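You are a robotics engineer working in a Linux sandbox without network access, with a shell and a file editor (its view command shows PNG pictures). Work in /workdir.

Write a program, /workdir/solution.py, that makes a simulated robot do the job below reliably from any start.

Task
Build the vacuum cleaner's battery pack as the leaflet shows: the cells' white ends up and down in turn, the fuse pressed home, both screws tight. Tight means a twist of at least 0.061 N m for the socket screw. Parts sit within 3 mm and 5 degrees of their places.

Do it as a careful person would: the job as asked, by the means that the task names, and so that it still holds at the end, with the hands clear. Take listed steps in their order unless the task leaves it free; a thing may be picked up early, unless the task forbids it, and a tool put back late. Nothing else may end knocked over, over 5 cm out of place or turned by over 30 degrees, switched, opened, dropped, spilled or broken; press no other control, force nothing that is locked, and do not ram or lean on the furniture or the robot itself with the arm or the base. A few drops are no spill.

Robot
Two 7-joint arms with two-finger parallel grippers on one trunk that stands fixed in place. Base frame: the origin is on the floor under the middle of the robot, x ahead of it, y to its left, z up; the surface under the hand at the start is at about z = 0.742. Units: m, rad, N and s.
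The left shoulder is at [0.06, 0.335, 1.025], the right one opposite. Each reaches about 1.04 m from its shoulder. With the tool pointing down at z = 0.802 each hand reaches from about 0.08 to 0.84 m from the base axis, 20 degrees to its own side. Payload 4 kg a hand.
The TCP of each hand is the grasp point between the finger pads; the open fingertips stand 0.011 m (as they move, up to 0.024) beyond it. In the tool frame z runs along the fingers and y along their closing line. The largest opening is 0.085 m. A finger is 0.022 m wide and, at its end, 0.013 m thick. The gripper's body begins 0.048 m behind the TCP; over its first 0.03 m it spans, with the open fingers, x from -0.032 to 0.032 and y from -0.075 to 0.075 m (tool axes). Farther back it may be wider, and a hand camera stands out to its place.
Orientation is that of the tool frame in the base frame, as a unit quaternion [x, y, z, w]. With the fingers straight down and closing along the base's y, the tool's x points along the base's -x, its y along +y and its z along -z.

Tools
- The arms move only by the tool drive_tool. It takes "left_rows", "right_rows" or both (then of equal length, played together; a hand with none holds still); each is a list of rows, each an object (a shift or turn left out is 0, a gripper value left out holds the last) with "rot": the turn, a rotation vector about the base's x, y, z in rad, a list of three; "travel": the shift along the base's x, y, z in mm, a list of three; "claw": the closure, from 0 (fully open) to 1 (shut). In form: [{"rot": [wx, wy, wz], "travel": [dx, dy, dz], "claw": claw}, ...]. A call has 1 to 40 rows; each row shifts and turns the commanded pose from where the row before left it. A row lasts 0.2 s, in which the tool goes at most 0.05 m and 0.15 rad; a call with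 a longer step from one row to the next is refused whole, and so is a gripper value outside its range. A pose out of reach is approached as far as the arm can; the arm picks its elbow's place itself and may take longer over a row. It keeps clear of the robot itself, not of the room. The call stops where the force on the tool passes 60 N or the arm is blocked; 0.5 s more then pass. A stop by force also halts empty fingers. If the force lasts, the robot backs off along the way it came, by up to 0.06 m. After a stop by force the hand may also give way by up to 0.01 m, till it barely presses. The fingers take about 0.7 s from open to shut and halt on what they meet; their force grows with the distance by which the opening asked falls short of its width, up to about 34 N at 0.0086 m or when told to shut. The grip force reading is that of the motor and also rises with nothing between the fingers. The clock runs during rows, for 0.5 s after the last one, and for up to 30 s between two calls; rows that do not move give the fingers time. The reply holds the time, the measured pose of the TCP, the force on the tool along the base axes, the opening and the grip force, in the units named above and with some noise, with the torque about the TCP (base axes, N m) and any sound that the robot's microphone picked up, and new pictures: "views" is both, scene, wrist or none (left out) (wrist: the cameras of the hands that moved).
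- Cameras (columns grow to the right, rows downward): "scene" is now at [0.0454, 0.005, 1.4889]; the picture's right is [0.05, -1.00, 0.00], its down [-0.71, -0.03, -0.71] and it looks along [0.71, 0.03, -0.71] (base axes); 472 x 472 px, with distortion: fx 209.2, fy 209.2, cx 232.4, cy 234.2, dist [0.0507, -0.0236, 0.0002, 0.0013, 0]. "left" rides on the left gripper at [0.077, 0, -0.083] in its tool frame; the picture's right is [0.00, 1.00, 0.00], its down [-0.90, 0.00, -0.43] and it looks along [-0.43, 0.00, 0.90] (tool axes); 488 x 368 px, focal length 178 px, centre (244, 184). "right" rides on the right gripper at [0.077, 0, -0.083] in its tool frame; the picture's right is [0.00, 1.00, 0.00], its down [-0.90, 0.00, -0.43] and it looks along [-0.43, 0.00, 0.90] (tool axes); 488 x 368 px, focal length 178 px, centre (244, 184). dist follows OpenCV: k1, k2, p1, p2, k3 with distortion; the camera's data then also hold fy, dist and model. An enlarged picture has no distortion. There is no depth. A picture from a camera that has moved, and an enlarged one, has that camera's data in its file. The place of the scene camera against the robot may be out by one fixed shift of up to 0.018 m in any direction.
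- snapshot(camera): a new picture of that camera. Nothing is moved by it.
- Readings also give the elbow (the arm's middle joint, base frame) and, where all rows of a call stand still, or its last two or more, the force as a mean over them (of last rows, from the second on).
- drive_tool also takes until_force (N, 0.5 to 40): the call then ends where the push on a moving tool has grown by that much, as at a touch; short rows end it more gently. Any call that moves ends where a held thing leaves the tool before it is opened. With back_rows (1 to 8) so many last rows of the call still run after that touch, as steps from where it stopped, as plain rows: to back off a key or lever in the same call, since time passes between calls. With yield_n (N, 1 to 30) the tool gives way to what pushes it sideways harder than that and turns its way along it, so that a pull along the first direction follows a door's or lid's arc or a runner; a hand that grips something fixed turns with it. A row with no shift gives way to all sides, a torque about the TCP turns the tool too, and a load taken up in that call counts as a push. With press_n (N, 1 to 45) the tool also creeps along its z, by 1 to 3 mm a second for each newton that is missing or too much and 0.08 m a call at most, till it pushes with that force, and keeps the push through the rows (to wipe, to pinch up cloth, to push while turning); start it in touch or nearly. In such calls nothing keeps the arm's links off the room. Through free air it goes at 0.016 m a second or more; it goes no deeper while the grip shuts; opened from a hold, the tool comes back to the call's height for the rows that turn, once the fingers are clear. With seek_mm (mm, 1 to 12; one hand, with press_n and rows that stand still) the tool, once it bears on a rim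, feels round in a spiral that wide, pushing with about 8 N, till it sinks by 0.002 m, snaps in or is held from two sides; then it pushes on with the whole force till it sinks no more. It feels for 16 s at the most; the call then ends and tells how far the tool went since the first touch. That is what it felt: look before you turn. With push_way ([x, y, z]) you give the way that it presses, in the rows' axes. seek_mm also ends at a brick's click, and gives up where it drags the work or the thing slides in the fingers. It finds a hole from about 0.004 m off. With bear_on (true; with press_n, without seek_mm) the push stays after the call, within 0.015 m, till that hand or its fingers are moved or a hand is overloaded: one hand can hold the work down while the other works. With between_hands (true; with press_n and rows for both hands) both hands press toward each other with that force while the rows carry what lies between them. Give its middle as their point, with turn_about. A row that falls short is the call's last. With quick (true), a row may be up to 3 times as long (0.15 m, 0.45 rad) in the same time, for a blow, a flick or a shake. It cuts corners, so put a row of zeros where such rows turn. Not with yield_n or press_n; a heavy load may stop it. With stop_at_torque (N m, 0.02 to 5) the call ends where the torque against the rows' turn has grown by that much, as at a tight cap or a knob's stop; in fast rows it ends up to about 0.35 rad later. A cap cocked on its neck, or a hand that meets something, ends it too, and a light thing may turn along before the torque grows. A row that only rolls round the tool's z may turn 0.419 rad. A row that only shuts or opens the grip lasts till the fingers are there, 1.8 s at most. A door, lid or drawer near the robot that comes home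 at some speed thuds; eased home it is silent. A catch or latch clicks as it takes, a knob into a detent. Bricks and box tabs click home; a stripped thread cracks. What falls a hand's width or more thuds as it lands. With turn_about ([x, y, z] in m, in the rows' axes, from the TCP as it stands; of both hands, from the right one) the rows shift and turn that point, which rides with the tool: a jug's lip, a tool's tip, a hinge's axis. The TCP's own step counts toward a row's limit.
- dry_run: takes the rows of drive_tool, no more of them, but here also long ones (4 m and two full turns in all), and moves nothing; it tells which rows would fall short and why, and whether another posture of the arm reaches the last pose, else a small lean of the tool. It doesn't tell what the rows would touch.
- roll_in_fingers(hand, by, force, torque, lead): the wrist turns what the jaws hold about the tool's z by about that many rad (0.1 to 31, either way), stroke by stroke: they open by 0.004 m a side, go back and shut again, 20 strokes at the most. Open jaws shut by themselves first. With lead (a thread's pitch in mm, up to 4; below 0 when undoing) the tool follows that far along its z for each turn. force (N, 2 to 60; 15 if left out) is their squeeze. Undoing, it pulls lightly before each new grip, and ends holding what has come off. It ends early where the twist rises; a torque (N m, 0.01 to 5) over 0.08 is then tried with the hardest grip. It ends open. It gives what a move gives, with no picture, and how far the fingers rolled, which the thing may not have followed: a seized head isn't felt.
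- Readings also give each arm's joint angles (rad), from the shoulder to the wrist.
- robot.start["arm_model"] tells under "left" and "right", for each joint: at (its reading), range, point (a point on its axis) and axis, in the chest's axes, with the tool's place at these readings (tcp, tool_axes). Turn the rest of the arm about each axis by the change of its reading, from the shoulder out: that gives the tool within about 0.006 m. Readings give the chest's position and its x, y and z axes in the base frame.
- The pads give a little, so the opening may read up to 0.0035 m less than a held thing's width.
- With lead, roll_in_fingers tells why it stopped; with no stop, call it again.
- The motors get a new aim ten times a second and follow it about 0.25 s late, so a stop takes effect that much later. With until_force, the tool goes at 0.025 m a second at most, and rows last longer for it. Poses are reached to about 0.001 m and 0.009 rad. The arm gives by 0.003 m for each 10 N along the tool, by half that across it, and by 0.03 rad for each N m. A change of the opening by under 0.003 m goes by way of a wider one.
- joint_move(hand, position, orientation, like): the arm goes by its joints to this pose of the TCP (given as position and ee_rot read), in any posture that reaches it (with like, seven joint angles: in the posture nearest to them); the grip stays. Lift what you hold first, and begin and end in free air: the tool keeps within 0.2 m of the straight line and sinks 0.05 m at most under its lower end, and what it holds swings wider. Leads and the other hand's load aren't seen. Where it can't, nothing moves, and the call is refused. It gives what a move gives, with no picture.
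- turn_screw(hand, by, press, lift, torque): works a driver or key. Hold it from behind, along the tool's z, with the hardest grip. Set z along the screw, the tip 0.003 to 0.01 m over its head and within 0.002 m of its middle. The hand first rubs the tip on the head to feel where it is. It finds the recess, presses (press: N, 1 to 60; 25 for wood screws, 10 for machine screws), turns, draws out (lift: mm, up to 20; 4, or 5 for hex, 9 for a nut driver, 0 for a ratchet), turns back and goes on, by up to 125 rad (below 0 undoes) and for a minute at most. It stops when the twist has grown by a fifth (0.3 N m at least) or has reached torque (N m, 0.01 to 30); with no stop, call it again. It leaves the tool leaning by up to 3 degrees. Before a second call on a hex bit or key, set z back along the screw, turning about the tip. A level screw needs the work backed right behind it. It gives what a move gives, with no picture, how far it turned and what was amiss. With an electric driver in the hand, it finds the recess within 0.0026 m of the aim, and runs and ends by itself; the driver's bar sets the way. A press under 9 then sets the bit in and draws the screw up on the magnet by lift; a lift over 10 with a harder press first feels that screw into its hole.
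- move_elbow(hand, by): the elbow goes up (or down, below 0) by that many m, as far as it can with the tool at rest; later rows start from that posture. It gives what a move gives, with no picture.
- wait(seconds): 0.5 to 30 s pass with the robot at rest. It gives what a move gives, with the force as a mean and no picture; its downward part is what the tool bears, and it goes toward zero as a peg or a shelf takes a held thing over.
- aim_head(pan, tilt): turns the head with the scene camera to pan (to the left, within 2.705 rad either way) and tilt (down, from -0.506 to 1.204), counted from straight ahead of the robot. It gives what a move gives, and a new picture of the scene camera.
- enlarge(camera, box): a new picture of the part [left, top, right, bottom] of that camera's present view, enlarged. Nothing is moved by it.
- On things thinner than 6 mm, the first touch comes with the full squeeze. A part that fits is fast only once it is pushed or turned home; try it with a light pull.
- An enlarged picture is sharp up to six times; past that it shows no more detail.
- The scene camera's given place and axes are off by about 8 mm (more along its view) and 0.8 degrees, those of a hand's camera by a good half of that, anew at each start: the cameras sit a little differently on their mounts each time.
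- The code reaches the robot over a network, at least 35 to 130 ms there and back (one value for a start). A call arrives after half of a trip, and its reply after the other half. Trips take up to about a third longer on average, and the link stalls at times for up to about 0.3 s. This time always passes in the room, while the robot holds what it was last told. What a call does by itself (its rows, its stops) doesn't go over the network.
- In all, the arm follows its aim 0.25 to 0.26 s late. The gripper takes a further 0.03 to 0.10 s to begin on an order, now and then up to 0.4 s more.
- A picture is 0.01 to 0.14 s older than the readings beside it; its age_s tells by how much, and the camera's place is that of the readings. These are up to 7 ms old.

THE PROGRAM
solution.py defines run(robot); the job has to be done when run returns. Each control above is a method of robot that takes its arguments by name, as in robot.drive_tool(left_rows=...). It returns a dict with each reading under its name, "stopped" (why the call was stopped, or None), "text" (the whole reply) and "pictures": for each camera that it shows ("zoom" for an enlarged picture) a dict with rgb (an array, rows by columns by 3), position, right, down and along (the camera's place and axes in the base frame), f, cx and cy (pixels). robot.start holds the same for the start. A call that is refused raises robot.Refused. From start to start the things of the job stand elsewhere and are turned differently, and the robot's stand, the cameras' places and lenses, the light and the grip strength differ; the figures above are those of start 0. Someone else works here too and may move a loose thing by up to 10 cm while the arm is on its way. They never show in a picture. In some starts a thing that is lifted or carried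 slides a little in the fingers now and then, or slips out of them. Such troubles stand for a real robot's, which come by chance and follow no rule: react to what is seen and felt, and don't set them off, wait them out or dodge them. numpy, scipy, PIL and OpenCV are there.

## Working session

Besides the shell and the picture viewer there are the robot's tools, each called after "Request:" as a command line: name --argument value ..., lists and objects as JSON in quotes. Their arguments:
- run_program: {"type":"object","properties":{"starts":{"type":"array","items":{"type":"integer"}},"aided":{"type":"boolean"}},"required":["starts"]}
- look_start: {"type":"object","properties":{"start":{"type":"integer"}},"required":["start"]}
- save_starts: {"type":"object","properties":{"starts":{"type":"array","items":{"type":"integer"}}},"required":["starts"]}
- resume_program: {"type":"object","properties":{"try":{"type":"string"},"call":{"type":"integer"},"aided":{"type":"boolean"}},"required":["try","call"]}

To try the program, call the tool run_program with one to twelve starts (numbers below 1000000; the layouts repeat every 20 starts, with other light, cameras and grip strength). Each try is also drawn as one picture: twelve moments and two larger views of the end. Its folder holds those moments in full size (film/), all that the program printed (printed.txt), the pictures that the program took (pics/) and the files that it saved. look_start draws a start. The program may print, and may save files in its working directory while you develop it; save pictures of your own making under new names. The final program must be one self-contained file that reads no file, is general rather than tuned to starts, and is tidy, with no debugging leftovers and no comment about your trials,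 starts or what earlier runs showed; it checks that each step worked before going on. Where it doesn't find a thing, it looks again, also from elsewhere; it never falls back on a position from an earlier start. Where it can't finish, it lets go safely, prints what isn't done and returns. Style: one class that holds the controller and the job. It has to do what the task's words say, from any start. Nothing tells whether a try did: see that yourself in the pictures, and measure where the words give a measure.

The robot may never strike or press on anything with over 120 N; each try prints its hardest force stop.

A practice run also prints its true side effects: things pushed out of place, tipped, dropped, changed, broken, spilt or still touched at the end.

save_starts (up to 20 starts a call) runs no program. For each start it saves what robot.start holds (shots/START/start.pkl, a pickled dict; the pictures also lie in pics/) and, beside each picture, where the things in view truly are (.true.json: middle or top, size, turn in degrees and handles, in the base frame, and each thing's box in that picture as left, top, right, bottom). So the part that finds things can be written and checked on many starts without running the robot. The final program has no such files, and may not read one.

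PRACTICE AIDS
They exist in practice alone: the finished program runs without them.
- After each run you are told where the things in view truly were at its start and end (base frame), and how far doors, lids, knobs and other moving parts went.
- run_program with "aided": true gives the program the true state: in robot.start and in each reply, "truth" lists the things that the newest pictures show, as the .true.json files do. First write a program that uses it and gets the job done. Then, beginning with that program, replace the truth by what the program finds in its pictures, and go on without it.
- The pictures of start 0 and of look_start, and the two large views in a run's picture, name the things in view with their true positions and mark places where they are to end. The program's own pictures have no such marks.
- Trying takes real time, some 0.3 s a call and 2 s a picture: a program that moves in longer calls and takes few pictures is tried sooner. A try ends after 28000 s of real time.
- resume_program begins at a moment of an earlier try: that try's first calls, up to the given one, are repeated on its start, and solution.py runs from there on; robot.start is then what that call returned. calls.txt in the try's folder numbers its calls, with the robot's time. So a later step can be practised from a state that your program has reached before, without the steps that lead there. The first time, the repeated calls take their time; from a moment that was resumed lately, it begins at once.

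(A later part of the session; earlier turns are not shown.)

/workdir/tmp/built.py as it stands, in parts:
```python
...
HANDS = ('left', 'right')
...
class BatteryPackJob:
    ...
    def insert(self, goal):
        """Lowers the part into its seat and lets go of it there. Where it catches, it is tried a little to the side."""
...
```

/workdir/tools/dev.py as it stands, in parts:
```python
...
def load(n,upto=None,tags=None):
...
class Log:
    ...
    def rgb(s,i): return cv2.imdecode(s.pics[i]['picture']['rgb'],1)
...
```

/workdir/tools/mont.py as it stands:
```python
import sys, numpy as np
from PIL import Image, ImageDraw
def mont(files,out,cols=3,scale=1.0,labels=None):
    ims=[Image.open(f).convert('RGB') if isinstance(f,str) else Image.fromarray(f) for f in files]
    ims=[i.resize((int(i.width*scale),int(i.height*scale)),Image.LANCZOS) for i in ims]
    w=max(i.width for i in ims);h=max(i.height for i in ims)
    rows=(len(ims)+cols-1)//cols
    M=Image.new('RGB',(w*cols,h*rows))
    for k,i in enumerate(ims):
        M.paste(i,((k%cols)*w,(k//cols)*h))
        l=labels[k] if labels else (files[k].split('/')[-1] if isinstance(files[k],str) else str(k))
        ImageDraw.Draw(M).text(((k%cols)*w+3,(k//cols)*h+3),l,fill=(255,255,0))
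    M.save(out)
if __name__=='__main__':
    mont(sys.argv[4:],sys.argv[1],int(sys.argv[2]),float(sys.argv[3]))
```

View /workdir/tmp/a.png

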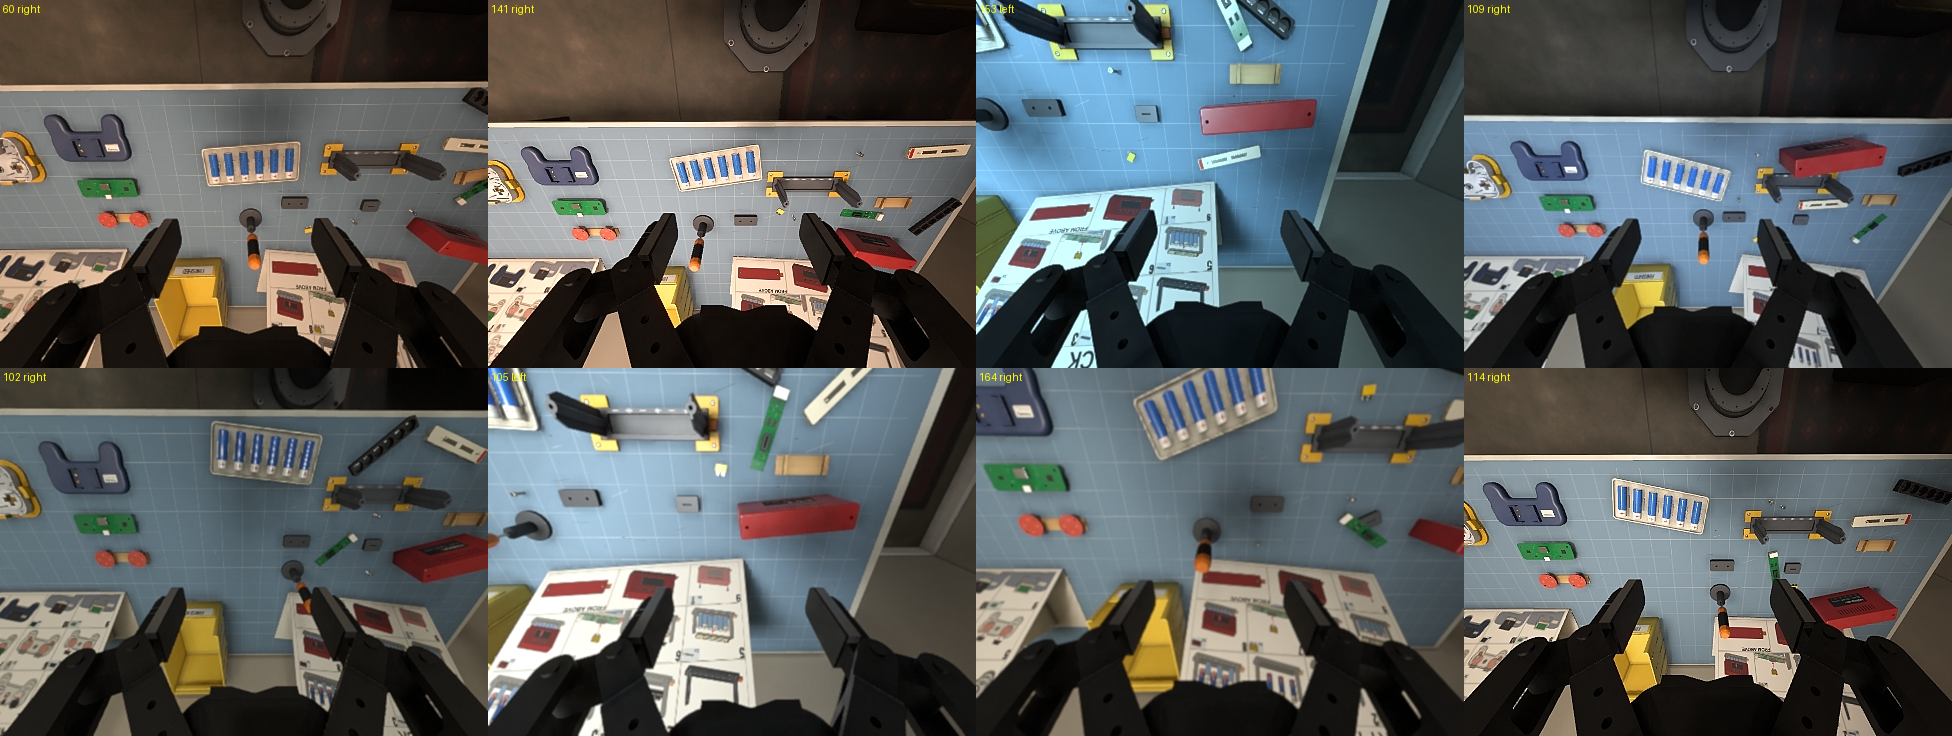

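```bash
cd /workdir/tmp; cat > y2.py <<'E'
import sys; sys.path.insert(0,'/workdir/tools')
from dev import *
def hues(rgb):
    im=rgb.astype(np.float32)+6; r,g,b=cv2.split(np.log(cv2.GaussianBlur(im,(0,0),.9))); return np.stack([r-g,b-g],-1),g,im
def peak(H): 
    B=cv2.GaussianBlur(H,(0,0),2); k=np.array(divmod(B.argmax(),320)); c=(k+.5)/200-.8
    i,j=np.mgrid[:320,:320]; far=np.hypot(i-k[0],j-k[1])>25; k2=np.array(divmod((B*far).argmax(),320))
    return c,(B*far).max()/B.max(),(k2+.5)/200-.8
worst=[]
for d in sorted(glob.glob('/workdir/runs/0[12]*/log.pkl')):
    try: L=pickle.load(open(d,'rb')); P=L['pics']
    except Exception: continue
    for h in HANDS:
        H=np.zeros((320,320)); out=[]; n=0
        old=(np.array(divmod(cv2.GaussianBlur(L['hues'][h],(0,0),2).argmax(),160))+.5)/200-.4 if 'hues' in L and L['hues'][h].shape==(160,160) else None
        for p in P:
            if p['hand']!=h or p['picture']['f']>320: continue
            hue,g,im=hues(cv2.imdecode(p['picture']['rgb'],1)); m=(g>4)&(im.max(-1)<250)
            H+=np.histogram2d(*hue[m].T,320,[[-.8,.8]]*2)[0]; n+=1
            out.append(peak(H))
            if n==5: break
        if out and old is not None: print(d.split('/')[-2],h[0],old,'first',out[0][0]-old,round(out[0][1],2),'five',out[-1][0]-old,round(out[-1][1],2))
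E
python y2.py | awk '{print}' | cut -c1-140 | tail -90
```

```text
018_start8 l [-0.18  0.13] first [ 0.01 -0.01] 0.19 five [0.01 0.  ] 0.05
018_start8 r [-0.21  0.15] first [ 0.01 -0.01] 0.19 five [0. 0.] 0.11
019_start0 l [-0.22  0.12] first [ 0.01 -0.01] 0.16 five [ 0.01 -0.01] 0.05
019_start0 r [-0.15  0.09] first [-0.01 -0.  ] 0.25 five [-0.01 -0.  ] 0.12
019_start14 l [-0.16  0.07] first [-0.  0.] 0.11 five [-0.  0.] 0.04
019_start14 r [-0.13  0.05] first [-0.01  0.  ] 0.13 five [-0.01  0.  ] 0.07
019_start6 l [-0.07  0.02] first [0. 0.] 0.08 five [0. 0.] 0.04
019_start6 r [-0.13 -0.02] first [-0.01 -0.  ] 0.09 five [-0. -0.] 0.07
019_start8 l [-0.18  0.13] first [ 0.01 -0.01] 0.19 five [0.01 0.  ] 0.05
019_start8 r [-0.21  0.15] first [ 0.01 -0.01] 0.19 five [0. 0.] 0.11
020_start1 l [-0.09 -0.  ] first [ 0. -0.] 0.23 five [ 0. -0.] 0.05
020_start1 r [-0.14  0.08] first [ 0. -0.] 0.16 five [ 0. -0.] 0.08
020_start17 l [-0.13  0.09] first [ 0.   -0.01] 0.05 five [-0. -0.] 0.05
020_start17 r [-0.15  0.1 ] first [-0. -0.] 0.17 five [-0. -0.] 0.11
020_start3 l [-0.15  0.13] first [-0.    0.01] 0.07 five [-0.  0.] 0.03
020_start3 r [-0.17  0.11] first [-0.    0.01] 0.17 five [-0.  0.] 0.12
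020_start5 l [-0.14  0.08] first [-0. -0.] 0.05 five [-0. -0.] 0.05
020_start5 r [-0.18  0.1 ] first [0. 0.] 0.16 five [0. 0.] 0.1
021_start11 l [-0.14  0.08] first [-0. -0.] 0.1 five [-0. -0.] 0.04
021_start11 r [-0.13  0.07] first [-0.  0.] 0.24 five [-0.  0.] 0.17
021_start6 l [-0.08  0.02] first [ 0.01 -0.01] 0.08 five [ 0.01 -0.01] 0.04
021_start6 r [-0.13 -0.02] first [-0.01 -0.  ] 0.09 five [-0. -0.] 0.07
022_start11 l [-0.14  0.08] first [-0. -0.] 0.1 five [-0. -0.] 0.04
022_start11 r [-0.13  0.07] first [-0.  0.] 0.24 five [-0.  0.] 0.17
022_start3 l [-0.15  0.14] first [0. 0.] 0.07 five [ 0.   -0.01] 0.03
022_start3 r [-0.17  0.11] first [-0.01  0.01] 0.17 five [-0.01  0.  ] 0.12
022_start6 l [-0.07  0.02] first [0. 0.] 0.08 five [0. 0.] 0.04
022_start6 r [-0.13 -0.02] first [-0.01 -0.  ] 0.09 five [-0. -0.] 0.07
022_start8 l [-0.18  0.13] first [ 0.01 -0.01] 0.19 five [0.01 0.  ] 0.05
022_start8 r [-0.21  0.15] first [ 0.01 -0.01] 0.19 five [0. 0.] 0.11
023_start21 l [-0.12  0.02] first [ 0.   -0.01] 0.14 five [ 0.   -0.01] 0.04
023_start21 r [-0.16  0.07] first [-0.  0.] 0.19 five [-0.  0.] 0.09
023_start25 l [-0.17  0.08] first [ 0. -0.] 0.06 five [ 0. -0.] 0.05
023_start25 r [-0.14  0.08] first [-0. -0.] 0.17 five [-0. -0.] 0.11
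023_start32 l [-0.15  0.06] first [0. 0.] 0.07 five [0. 0.] 0.05
023_start32 r [-0.14  0.06] first [-0.01  0.  ] 0.11 five [-0.  0.] 0.08
023_start36 l [-0.15  0.07] first [-0.  0.] 0.08 five [-0.   -0.01] 0.04
023_start36 r [-0.16  0.07] first [-0.01  0.01] 0.08 five [-0.01  0.  ] 0.1
024_start1 l [-0.08 -0.  ] first [-0.01 -0.  ] 0.23 five [-0.01 -0.  ] 0.05
024_start1 r [-0.14  0.08] first [ 0. -0.] 0.16 five [ 0. -0.] 0.08
024_start2 l [-0.13  0.09] first [ 0.   -0.01] 0.05 five [ 0.   -0.01] 0.04
024_start2 r [-0.16  0.09] first [-0. -0.] 0.11 five [-0. -0.] 0.08
024_start3 l [-0.15  0.14] first [0. 0.] 0.07 five [ 0.   -0.01] 0.03
024_start3 r [-0.17  0.11] first [-0.01  0.01] 0.17 five [-0.01  0.  ] 0.12
024_start5 l [-0.14  0.08] first [ 0. -0.] 0.05 five [ 0. -0.] 0.05
024_start5 r [-0.18  0.1 ] first [0. 0.] 0.16 five [ 0. -0.] 0.1
025_start40 l [-0.13  0.12] first [ 0.01 -0.01] 0.23 five [ 0.   -0.01] 0.05
025_start40 r [-0.16  0.13] first [-0.01  0.01] 0.24 five [-0.01  0.01] 0.12
025_start46 l [-0.11  0.03] first [0. 0.] 0.08 five [ 0.01 -0.01] 0.04
025_start46 r [-0.12  0.03] first [-0.01  0.  ] 0.05 five [-0.01  0.  ] 0.04
025_start51 l [-0.14  0.04] first [-0.  0.] 0.1 five [-0.  0.] 0.05
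025_start51 r [-0.22  0.09] first [ 0. -0.] 0.19 five [ 0. -0.] 0.13
025_start53 l [-0.17  0.09] first [ 0. -0.] 0.04 five [ 0. -0.] 0.05
025_start53 r [-0.18  0.1 ] first [0. 0.] 0.15 five [0. 0.] 0.09
027_start40 l [-0.12  0.11] first [ 0.   -0.01] 0.23 five [-0.01  0.  ] 0.05
027_start40 r [-0.17  0.14] first [-0.  0.] 0.24 five [-0.  0.] 0.12
027_start60 l [-0.08  0.05] first [0. 0.] 0.21 five [0. 0.] 0.05
027_start60 r [0.06 0.11] first [-0.09 -0.12] 0.18 five [-0.09 -0.12] 0.08
028_start40 l [-0.12  0.11] first [ 0.   -0.01] 0.23 five [-0.01  0.  ] 0.06
028_start40 r [-0.16  0.13] first [-0.01  0.01] 0.25 five [-0.01  0.01] 0.12
028_start80 l [-0.2   0.17] first [ 0.   -0.01] 0.16 five [0. 0.] 0.06
028_start80 r [-0.19  0.14] first [ 0.   -0.01] 0.21 five [ 0.   -0.01] 0.12
```

```bash
cd /workdir && wc -l src/* && cat tools/build.sh && cat src/a_head.py src/b_parts.py
```

```text
  202 src/a_head.py
  186 src/b_parts.py
  186 src/c_motion.py
  366 src/d_vision.py
  111 src/e_plan.py
  164 src/f_handle.py
  172 src/g_job.py
 1387 total
#!/bin/bash
# build.sh 'opts' -> dev build; build.sh final -> plain
cd /workdir
if [ "$1" = final ]; then cat src/*.py > solution.py; else (cat src/*.py; echo; echo "OPTS='''$1 '''"; cat tools/z_dev.py) > solution.py; fi
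python -m pyflakes solution.py 2>/dev/null; python -c "import ast;ast.parse(open('solution.py').read())"
"""Builds the vacuum cleaner's battery pack with two arms.

Lengths are in mm and heights count from the work mat. Poses are 4 x 4 matrices.
A part's own frame has x along its length and z up, with the origin under its middle.
"""
import itertools
import math
from collections import Counter
from types import SimpleNamespace

import cv2
import numpy as np
from numpy.linalg import inv, norm
from scipy.spatial.transform import Rotation

PI = math.pi
HANDS = ('left', 'right')
OTHER = {'left': 'right', 'right': 'left'}
SIDE = {'left': 1, 'right': -1}
Setback = RuntimeError


def shift(x=0.0, y=0.0, z=0.0):
    pose = np.eye(4)
    pose[:3, 3] = x, y, z
    return pose


def turn(x=0.0, y=0.0, z=0.0):
    pose = np.eye(4)
    pose[:3, :3] = Rotation.from_rotvec([x, y, z]).as_matrix()
    return pose


def carry(pose, points):
    """The points, given in the frame of the pose, in the frame that the pose is given in."""
    return np.asarray(points, float) @ pose[:3, :3].T + pose[:3, 3]


def step_between(start, goal):
    """The shift and the rotation vector that lead from one pose to another."""
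    return goal[:3, 3] - start[:3, 3], Rotation.from_matrix(goal[:3, :3] @ start[:3, :3].T).as_rotvec()


def turned_in_place(pose, rotation):
    return shift(*pose[:3, 3]) @ turn(*rotation) @ shift(*-pose[:3, 3]) @ pose


def heading(pose):
    """The turn about z that points the same way as a pose."""
    return turn(z=math.atan2(pose[1, 0], pose[0, 0]))


def wrap(angle):
    return (angle + PI) % (2 * PI) - PI


def unit(vectors):
    return vectors / (norm(vectors, axis=-1, keepdims=True) + 1e-12)


def swing(source, target):
    """The shortest rotation vector that turns one direction into another."""
    axis = np.cross(source, target)
    return unit(axis) * math.atan2(norm(axis), np.dot(source, target))


def penalty(value, easy, limit):
    """A cost that is nothing up to the easy value, grows towards the limit and is endless past it."""
    share = (value - easy) / (limit - easy)
    return math.inf if share > 1 else 5 * max(share, 0) ** 2


def ways(count):
    """That many turns about z, evenly spread."""
    return [turn(z=2 * PI * index / count) for index in range(count)]


def kind(name):
    return name.rstrip(' 123456')


def tip_length(opening):
    """How far the fingertips stand beyond the TCP."""
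    return 24 - (opening / 2 - 5) ** 2 / 108


def solid(paint, size, low, high, at=(0, 0), top=None, top_at=None, radius=0.0, facets=3):
    """An upright convex body: a box of a size (length, width) or a round one of a diameter.

    Its top may have another size and middle. It keeps its face planes, and points along its edges
    with their directions and the normals of the two faces that meet there.
    """
    rings = []
    for measure, middle, height in ((size, at, low), (top or size, top_at or at, high)):
        round_body = np.isscalar(measure)
        half = np.broadcast_to(measure, 2) / 2
        corner = half[0] if round_body else radius
        count = 2 * facets if round_body else facets if radius else 1
        angles = (np.arange(4 * count) + 0.5) * PI / 2 / count
        ways = np.stack([np.cos(angles), np.sin(angles)], 1)
        ring = middle + np.sign(ways) * (half - corner) + ways * corner / math.cos(PI / 4 / count)
        rings.append(np.column_stack([ring, np.full(len(ring), height)]))
    bottom, crown = rings
    walls = unit(np.cross(np.roll(bottom, -1, 0) - bottom, crown - bottom))
    up = np.tile([0.0, 0.0, 1.0], (len(walls), 1))
    starts = np.vstack([bottom, crown, bottom])
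    runs = np.vstack([np.roll(bottom, -1, 0), np.roll(crown, -1, 0), crown]) - starts
    faces = np.stack([np.vstack([walls] * 3), np.vstack([-up, up, np.roll(walls, 1, 0)])], 1)
    lengths = norm(runs, axis=1)
    counts = np.round(lengths / (0.4 + 0.012 * max(np.max(size), high - low))).astype(int)
    counts[:2 * len(walls)] = np.maximum(counts[:2 * len(walls)], 1)
    edge = np.repeat(np.arange(len(runs)), counts)
    share = np.concatenate([(np.arange(n) + 0.5) / n for n in counts if n])
    return SimpleNamespace(
        paint=paint, corners=np.vstack(rings), normals=np.vstack([walls, [[0, 0, -1], [0, 0, 1]]]),
        offsets=np.r_[(walls * bottom).sum(1), -low, high],
        points=starts[edge] + share[:, None] * runs[edge], directions=unit(runs)[edge], faces=faces[edge])


def mark(paint, size, height, at=(0, 0), **shape):
    """A flat patch, or the mouth of a hole, that shows on a level face."""
    return solid(paint, size, height - 0.03, height + 0.03, at, **shape)


def edge_on(body, eye):
    """Whether a solid is a flat patch that is seen at too low an angle to make it out."""
    return sum(body.offsets[-2:]) < 0.1 and abs(body.normals[-1] @ unit(eye - body.corners[0])) < 0.25


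def placed(solids, pose):
    turned = pose[:3, :3].T
    return [SimpleNamespace(paint=body.paint, corners=carry(pose, body.corners), normals=body.normals @ turned,
                            offsets=body.offsets + body.normals @ turned @ pose[:3, 3], points=carry(pose, body.points),
                            directions=body.directions @ turned, faces=body.faces @ turned) for body in solids]


def corners(solids):
    return np.vstack([body.corners for body in solids])


def gap(solids, points):
    """How far each point lies outside of the solids; below zero where it is inside."""
    return np.min([(points @ body.normals.T - body.offsets).max(1) for body in solids], axis=0)


def cloud(solids):
    """Points that are spread over the faces of the solids."""
    points = [corners(solids)]
    for body in solids:
        low, high = body.corners.min(0), body.corners.max(0)
        pitch = max(high - low) / 8
        steps = [np.linspace(start, end, int((end - start) / pitch) + 2) for start, end in zip(low, high)]
        grid = np.stack(np.meshgrid(*steps), -1).reshape(-1, 3)
        points.append(grid[np.abs(gap([body], grid) + pitch / 2) < pitch / 2 + 0.01])
    return np.vstack(points)


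def gripper(opening):
    """The solids of a hand, in its tool frame."""
    tip, pad = tip_length(opening), opening / 2
    solids = [solid('dark', (128, 90), -260, -135, (26, 0), radius=25), solid('dark', (30, 26), -115, -81, (83, 0)),
              solid('dark', (92, 76), -200, -83, (-8, 0), radius=20), solid('dark', (64, 84), -100, -48)]
    for side in (-1, 1):
        solids += [solid('dark', (22, 13), tip - 37, tip, (0, side * (pad + 6.5))),
                   solid('dark', (39, 50), -48, tip - 37, (0, side * 50), top=(27, 25), top_at=(0, side * (pad + 12.5))),
                   solid('dark', (39, 50), -95, -48, (0, side * 50))]
    return solids


def cast(solids, origins, directions):
    """For each ray, the index of the first solid that it meets (-1 if none) and how far along."""
    first, reach = np.full(len(directions), -1), np.full(len(directions), np.inf)
    for index, body in enumerate(solids):
        rate = directions @ body.normals.T + 1e-12
        along = (body.offsets - origins @ body.normals.T) / rate
        enter = np.where(rate < 0, along, -np.inf).max(1)
        hit = (enter < np.where(rate > 0, along, np.inf).min(1)) & (enter < reach) & (enter > 0)
        first[hit], reach[hit] = index, enter[hit]
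    return first, reach


def sample(image, pixels):
    """The image at these pixels (an array with two leading axes); zero outside of it."""
    pixels = pixels.astype(np.float32)
    return cv2.remap(image, pixels[..., 0], pixels[..., 1], cv2.INTER_LINEAR)


DOWN = turn(y=PI)
CAMERA_MOUNT = shift(77, 0, -83.3) @ turn(y=-0.4444) @ turn(z=PI / 2)
LINE_OF_SIGHT = np.linspace([8, 0, 5], [77, 0, -125], 12)
FOCAL_LENGTH = 178.5
PICTURE_SIZE = np.array([488, 368])
CLEAR_OF_FINGERS = [101, 0, 387, 215]
FULL_OPENING = 85.2
UPPER_ARM, FOREARM, WRIST_LENGTH = 421, 314, 310
GRID_PITCH = 50
STAGE = 60
HOOD_TOP = 99
SCREW_PRESS = 8
TWIST = 0.11
TRIES = 6

POCKETS = [-52.5, -31.5, -10.5, 10.5, 31.5, 52.5]
POSTS = [-75, 75]
PEGS = [-46, 36]
FUSE_SLOT = -14
CELLS = [f'cell {number}' for number in (1, 3, 5, 2, 4, 6)]
SCREWS = ['screw 1', 'screw 2']
PARTS = ['lower carrier', *CELLS, 'upper carrier', 'board', 'fuse', 'hood', *SCREWS]
STEPS = [('survey', 'work area'), *[('install', name) for name in PARTS], *[('tighten', name) for name in SCREWS],
         ('stow', 'driver')]
CORNERS = list(itertools.product((-1, 1), repeat=2))

SHAPES = {
    'base': [solid('dark', (170.4, 39.8), 0, 9.8, radius=4), solid('orange', (13, 18), 2, 9, (-91.5, 0))]
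    + [body for x in POSTS for body in (
        solid('dark', 11.2, 9.8, 96.7, (x, 0)), solid('dark', (8, 3), 9.8, 82, (x * 1.053, 0)),
        solid('dark', (3, 34), 9.8, 82, (x, 0)), solid('dark', (3, 34), 82, 96, (x, 0), top=(3, 19)))]
    + [mark('light', (6, 1.8), 9.8, (x, -16.6)) for x in POCKETS]
    + [mark('light', (1.8, 6), 9.8, (x, -16.6)) for x in POCKETS[::2]],
    'jig': [solid('yellow', (36.5, 13.3), 0, 7, (80.25 * x, 27.35 * y)) for x, y in CORNERS]
    + [solid('yellow', (12.8, 24), 0, 7, (92.1 * x, 22 * y)) for x, y in CORNERS],
    'lower carrier': [solid('dark', (130, 24.9), 0, 13, radius=3)] + [mark('metal', 19.5, 13, (x, 0)) for x in POCKETS],
    'upper carrier': [solid('light', (130, 24.7), 0, 10.3, radius=3), mark('red', (7.2, 23.8), 10.3, (-60.2, 0))]
    + [solid('metal', 3, 10.3, 17, (x, 0)) for x in PEGS] + [mark('metal', 19, 0, (x, 0)) for x in POCKETS],
    'board': [solid('green', (111.4, 23.7), 0, 1.6), solid('light', (11.7, 19.8), 1.6, 9.6, (49.2, 0)),
              solid('dark', (23.6, 11.4), 1.6, 8.6, (FUSE_SLOT, 0))]
    + [mark('metal', 4.2, z, (x, 0)) for x in PEGS for z in (0, 1.6)],
    'cell': [solid('blue', 17.7, 0, 50.3), solid('light', 17.7, 50.3, 65)],
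    'fuse': [solid('yellow', (18.5, 4.8), 6, 17.7)] + [solid('metal', (5, 0.8), 0, 6, (x, 0)) for x in (-4.5, 4.5)],
    'hood': [solid('red', (170, 39.8), 0, 86.5, radius=4.8), solid('red', (170, 39.8), 86.5, 89, top=(167, 37), radius=4.8)]
    + [mark('metal', 5.2, 89, (x, 0)) for x in POSTS]
    + [label for way in ways(2) for label in placed([mark('dark', (84, 34), 19.9, (0, 34))], way @ turn(x=PI / 2))],
    'screw': [solid('metal', 8.4, 16, 21), solid('metal', 4.8, 0, 16), mark('light', 7.3, 21), mark('metal', 4.4, 21.05)],
    'driver': [solid('dark', 23, 84, 125.6, facets=1), solid('orange', 18.1, 62.5, 74, top=23.2, facets=1),
               solid('orange', 23.1, 74, 84, facets=1), solid('orange', 23.1, 125.6, 138.3, facets=1),
               solid('orange', 23.1, 138.3, 145, top=14, facets=1), solid('metal', 4.7, 11, 62.5), solid('dark', 3.5, 0, 11)],
    'stand': [solid('dark', 58, 0, 8), solid('dark', 20, 8, 46)],
}


def lying(shape, **rotation):
    """The pose of a shape that is turned over and rests on the mat."""
    body = carry(turn(**rotation), corners(SHAPES[shape]))
    return shift(*-(body.min(0) + body.max(0))[:2] / 2, -body[:, 2].min()) @ turn(**rotation)


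# The ways in which each thing usually rests, and with them those in which it may land after a fall.
RESTING = {
    'base': [shift()], 'lower carrier': [shift()], 'upper carrier': [shift()], 'hood': [shift()],
    'board': [shift(), shift(z=13), shift(z=9.2) @ turn(x=PI)],
    'cell': [shift(-32.5, 0, 13) @ turn(y=PI / 2)],
    'fuse': [shift(0, 9, 2.5) @ turn(x=PI / 2)],
    'screw': [shift()],
    'driver': [shift(z=8)], 'stand': [shift()], 'jig': [shift()],
}
ON_PEGS = 0.497
FALLEN = {
    'lower carrier': [{'x': PI}, {'x': PI / 2}], 'hood': [{'x': PI}, {'x': PI / 2}],
    'upper carrier': [{'x': side * angle} for side in (-1, 1) for angle in (PI - ON_PEGS, PI / 2)],
    'board': [{'x': side * (PI / 2 + 0.24)} for side in (-1, 1)],
    'cell': [{'y': PI / 2}, {}, {'x': PI}], 'fuse': [{'y': PI / 2}], 'screw': [{'y': 1.44}, {'x': PI}],
    'driver': [{'y': PI / 2}],
}
ANY_WAY = {shape: poses + [lying(shape, **rotation) for rotation in FALLEN.get(shape, [])] for shape, poses in RESTING.items()}


def extent(name, pose):
    """The corners of a thing at a pose."""
    return carry(pose, corners(SHAPES[kind(name)]))


def at_height(name, pose, height):
    """The pose of a thing, raised or lowered till its lowest point is at a height."""
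    return shift(z=height - extent(name, pose)[:, 2].min()) @ pose


def nearest_rest(shape, pose):
    """The way of resting on the mat that has the same side up as a pose."""
    return max(ANY_WAY[shape], key=lambda rest: rest[2, :3] @ pose[2, :3] - rest[2, 3] / 1e4)


# Each colour: paint, log red/green, log blue/green, log brightness against the mat, spread of hue and of brightness.
COLOURS = [
    ('mat', -0.19, 0.15, -0.1, 0.035, 0.5), ('mat', -0.13, 0.10, 0.25, 0.03, 0.25),
    ('dark', 0.0, 0.03, -0.9, 0.05, 0.5), ('light', 0.0, -0.03, 0.55, 0.05, 0.3),
    ('light', -0.05, 0.03, 0.85, 0.08, 0.15),
    ('green', -0.69, -0.41, -0.2, 0.15, 0.5), ('green', -0.3, -0.2, 0.2, 0.07, 0.4),
    ('blue', -0.6, 0.55, -0.2, 0.15, 0.5), ('tan', 0.17, -0.28, 0.2, 0.06, 0.4),
    ('yellow', 0.18, -1.05, 0.25, 0.17, 0.4), ('yellow', 0.1, -0.6, 0.6, 0.1, 0.3), ('yellow', 0.05, -0.32, 0.7, 0.06, 0.15),
    ('red', 0.93, 0.01, -0.7, 0.16, 0.5), ('red', 0.4, 0.0, 0.0, 0.1, 0.5), ('orange', 0.52, -0.73, 0.0, 0.14, 0.5)]
PAINTS = sorted({colour[0] for colour in COLOURS})
MAP_PITCH = 2
WORK_AREA = np.array([[-170, -470], [370, 450]])
NEARBY = np.array([[-170, -170], [170, 170]])
SYMMETRY = {'lower carrier': 2, 'hood': 2, 'fuse': 2, 'driver': 8, 'jig': 2, 'stand': 24, 'cell': 24, 'screw': 24}
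PLACINGS = {'lower carrier': 2, 'hood': 2, 'fuse': 2, 'cell': 2, 'screw': 12}
BULKY = ['hood', 'board', 'upper carrier']
NUDGES = [(0, 0), (0, 0), (1.2, 0), (-1.2, 0), (0, 1.2), (0, -1.2), (0, 0)]
LEVEL = [10, 10, 0.05, 0.001, 0.001, 0.3]
TILTED = [10, 10, 8, 0.2, 0.2, 0.3]
IN_HOLE = [1, 1, 1, 0.005, 0.005, 0.01]
IN_PACK = [2, 2, 0.3, 0.005, 0.005, 0.03]
CLEAR_FIT, GOOD_FIT, FAIR_FIT = 0.85, 0.52, 0.38
RISES = [0, 14, 40, 72]
JOLTS = [move(**{axis: side * size}) for move, axis, size in ((shift, 'z', 6), (turn, 'x', 0.3), (turn, 'y', 0.12))
         for side in (-1, 1)]
SLIDES = [(0, 0), (0, 6), (0, -6), (5, 0), (-5, 0), (0, 13), (0, 19)]

# For each part: how far above its seat it first meets it, the force that it goes in with, how wide it may feel
# for its way in, and the point on which it is pressed home, with the force for that.
FITTING = {
    'lower carrier': (6, 6, 3, (0, 0, 13), 10),
    'cell': (11, 5, 3, None, 0),
    'upper carrier': (7, 5, 0, (-5, 0, 10.3), 10),
    'board': (7, 4, 0, (FUSE_SLOT, 0, 8.6), 6),
    'fuse': (7, 14, 0, (0, 0, 17.7), 20),
    'hood': (88, 8, 3, (0, 0, 89), 12),
    'screw': (8, 3, 3, None, 0),
    'driver': (38, 5, 3, None, 0),
}


def grasps(shape, frame, tips, width, opening, offsets=(0,), tilts=(0, -10, 10, -20, 20), skews=(0,), around=1, cost=0):
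    """Ways to hold a part, each with the tool's pose in the part's frame and a cost for a poor hold.

    The frame gives the tool's axes, and the fingertips reach to the point tips. The tool may move from there along
    its x, tilt about its closing line and stand at several angles around the part's z. It may also come in askew,
    to keep clear of something beside the part, which then squares up between the pads.
    """
    pad = np.mgrid[-10.5:11, 0:1, -36.5:0].reshape(3, -1).T + [0, width / 2 - 0.9, 0]
    solids = gripper(opening) + gripper(width)[4:]
    points, back, found = cloud(solids), shift(z=-tip_length(width)), []
    for way, offset, tilt, skew, flip in itertools.product(
            ways(2 * around)[:around], offsets, np.radians(tilts), np.radians(skews), ways(2)):
        end = way @ shift(*tips) @ frame @ shift(offset, 0, -11 * abs(math.sin(tilt))) @ turn(y=tilt) @ flip
        area = (gap(SHAPES[shape], carry(end, pad)) < 0).sum() + 1e-3
        found.append(SimpleNamespace(
            pose=end @ back, entry=end @ turn(x=skew) @ back, width=width, opening=opening, solids=solids, points=points,
            cost=cost + 100 / area + abs(offset) / 12 + 8 * abs(tilt) + 50 * abs(skew)))
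    return found


ALONG = (0, -15, 15, -30, 30, -45, 45)
NEAR_ENDS = {'offsets': (-42, 42), 'tilts': (0, -20, 20)}
LAST_RESORT = {'tilts': (0,), 'cost': 15}
SIDEWAYS = turn(y=PI / 2)
CROSSWISE = SIDEWAYS @ turn(z=PI / 2)
GRASPS = {
    'lower carrier': grasps('lower carrier', DOWN, (0, 0, 7), 24.9, 38, ALONG)
    + grasps('lower carrier', DOWN, (0, 0, 7), 24.9, 36, ALONG, (0,), (-10, 10))
    + grasps('lower carrier', shift(), (0, 0, 10), 24.9, 38, **NEAR_ENDS)
    + grasps('lower carrier', turn(x=PI / 2), (0, -3, 6.5), 13, 26, **NEAR_ENDS),
    'upper carrier': grasps('upper carrier', DOWN, (0, 0, 1.5), 24.7, 38, ALONG)
    + grasps('upper carrier', DOWN, (0, 0, 4), 24.7, 32, ALONG, (0,), (-7, 7))
    + [grasp for side in (-1, 1)
       for grasp in grasps('upper carrier', turn(x=side * ON_PEGS), (0, -3.3 * side, 11.3), 26.4, 39, **NEAR_ENDS)
       + grasps('upper carrier', turn(x=side * PI / 2), (0, -3 * side, 5.15), 10.3, 24, (-22, 55), (0, -20, 20))],
    'board': grasps('board', DOWN, (FUSE_SLOT, 0, 2.6), 11.4, 22)
    + grasps('board', DOWN, (FUSE_SLOT, 0, 3.5), 11.4, 20, tilts=(0,), skews=(-7, 7))
    + grasps('board', shift(), (25, 0, 5.6), 23.7, 34, (0, -8, 8))
    + [grasp for side in (-1, 1)
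       for grasp in grasps('board', turn(x=side * PI / 2), (49.2, -side, 4.8), 9.6, 22, tilts=(0, -20, 20))],
    'cell': grasps('cell', SIDEWAYS, (3, 0, 32.5), 17.7, 21.5, (-11, 11), (0, -10, 10))
    + grasps('cell', DOWN, (0, 0, 43), 17.7, 32, tilts=(0,)) + grasps('cell', shift(), (0, 0, 22), 17.7, 32, tilts=(0,))
    + grasps('cell', SIDEWAYS, (3, 0, 32.5), 17.7, 23, (-28, 28), **LAST_RESORT)
    + grasps('cell', CROSSWISE, (0, 0, 32.5), 65, 76, (0, -7, 7), **LAST_RESORT),
    'fuse': grasps('fuse', turn(z=-PI / 2) @ SIDEWAYS, (0, -1.7, 0), 18.5, 28, (0, -6, -12, -18), (0, -5, 5, -10, 10, -20, 20))
    + grasps('fuse', turn(x=PI / 2), (0, -1.8, 8.85), 17.7, 27, tilts=(0,), cost=3)
    + grasps('fuse', DOWN, (0, 0, 12), 4.8, 16, tilts=(0,)) + grasps('fuse', SIDEWAYS, (1, 0, -1), 4.8, 16, tilts=(0,))
    + grasps('fuse', turn(x=PI / 2), (0, -1.8, 8.85), 17.7, 25, (-9, 9), **LAST_RESORT)
    + [grasp for side in (-1, 1)
       for grasp in grasps('fuse', turn(y=side * 0.75) @ turn(x=PI / 2), (side, -1.8, 8.85), 24, 31, (0, -7, 7), **LAST_RESORT)],
    'hood': grasps('hood', DOWN, (0, 0, 62), 39.8, 56, (0, -20, 20, -40, 40), skews=(0, -7, 7))
    + grasps('hood', shift(), (0, 0, 27), 39.8, 56, (0, -40, 40), (0, -20, 20))
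    + [grasp for x in (-84, 84) for angle, y, z in ((0.52, -5.4, 13), (0.73, -7.9, 9.5), (0.94, -9.2, 5))
       for grasp in grasps('hood', turn(x=angle) @ turn(z=PI / 2), (x, y, z), 2, 16, tilts=(0,))],
    'screw': grasps('screw', DOWN, (0, 0, 10), 8.4, 19, around=6)
    + grasps('screw', turn(y=0.13) @ SIDEWAYS, (1.4, 0, -3.5), 4.8, 15, tilts=(0,))
    + grasps('screw', shift(), (0, 0, 7), 4.8, 15, tilts=(0,), around=3)
    + grasps('screw', turn(y=0.13) @ SIDEWAYS, (3.5, 0, 25), 8.4, 17, **LAST_RESORT)
    + grasps('screw', turn(y=0.13) @ CROSSWISE, (2.8, 0, 10.5), 21, 30, (0, -7, 7), **LAST_RESORT),
    'driver': grasps('driver', DOWN, (0, 0, 90), 23, 42, tilts=(0,), around=4)
    + grasps('driver', DOWN, (0, 0, 103), 23, 42, tilts=(0,), around=4, cost=1)
    + grasps('driver', SIDEWAYS, (8, 0, 80), 23, 42, tilts=(0, 20, 30), around=4, cost=5)
    + grasps('driver', SIDEWAYS, (0, 0, 105), 23, 30, (0, -24, 24), **LAST_RESORT),
}
```

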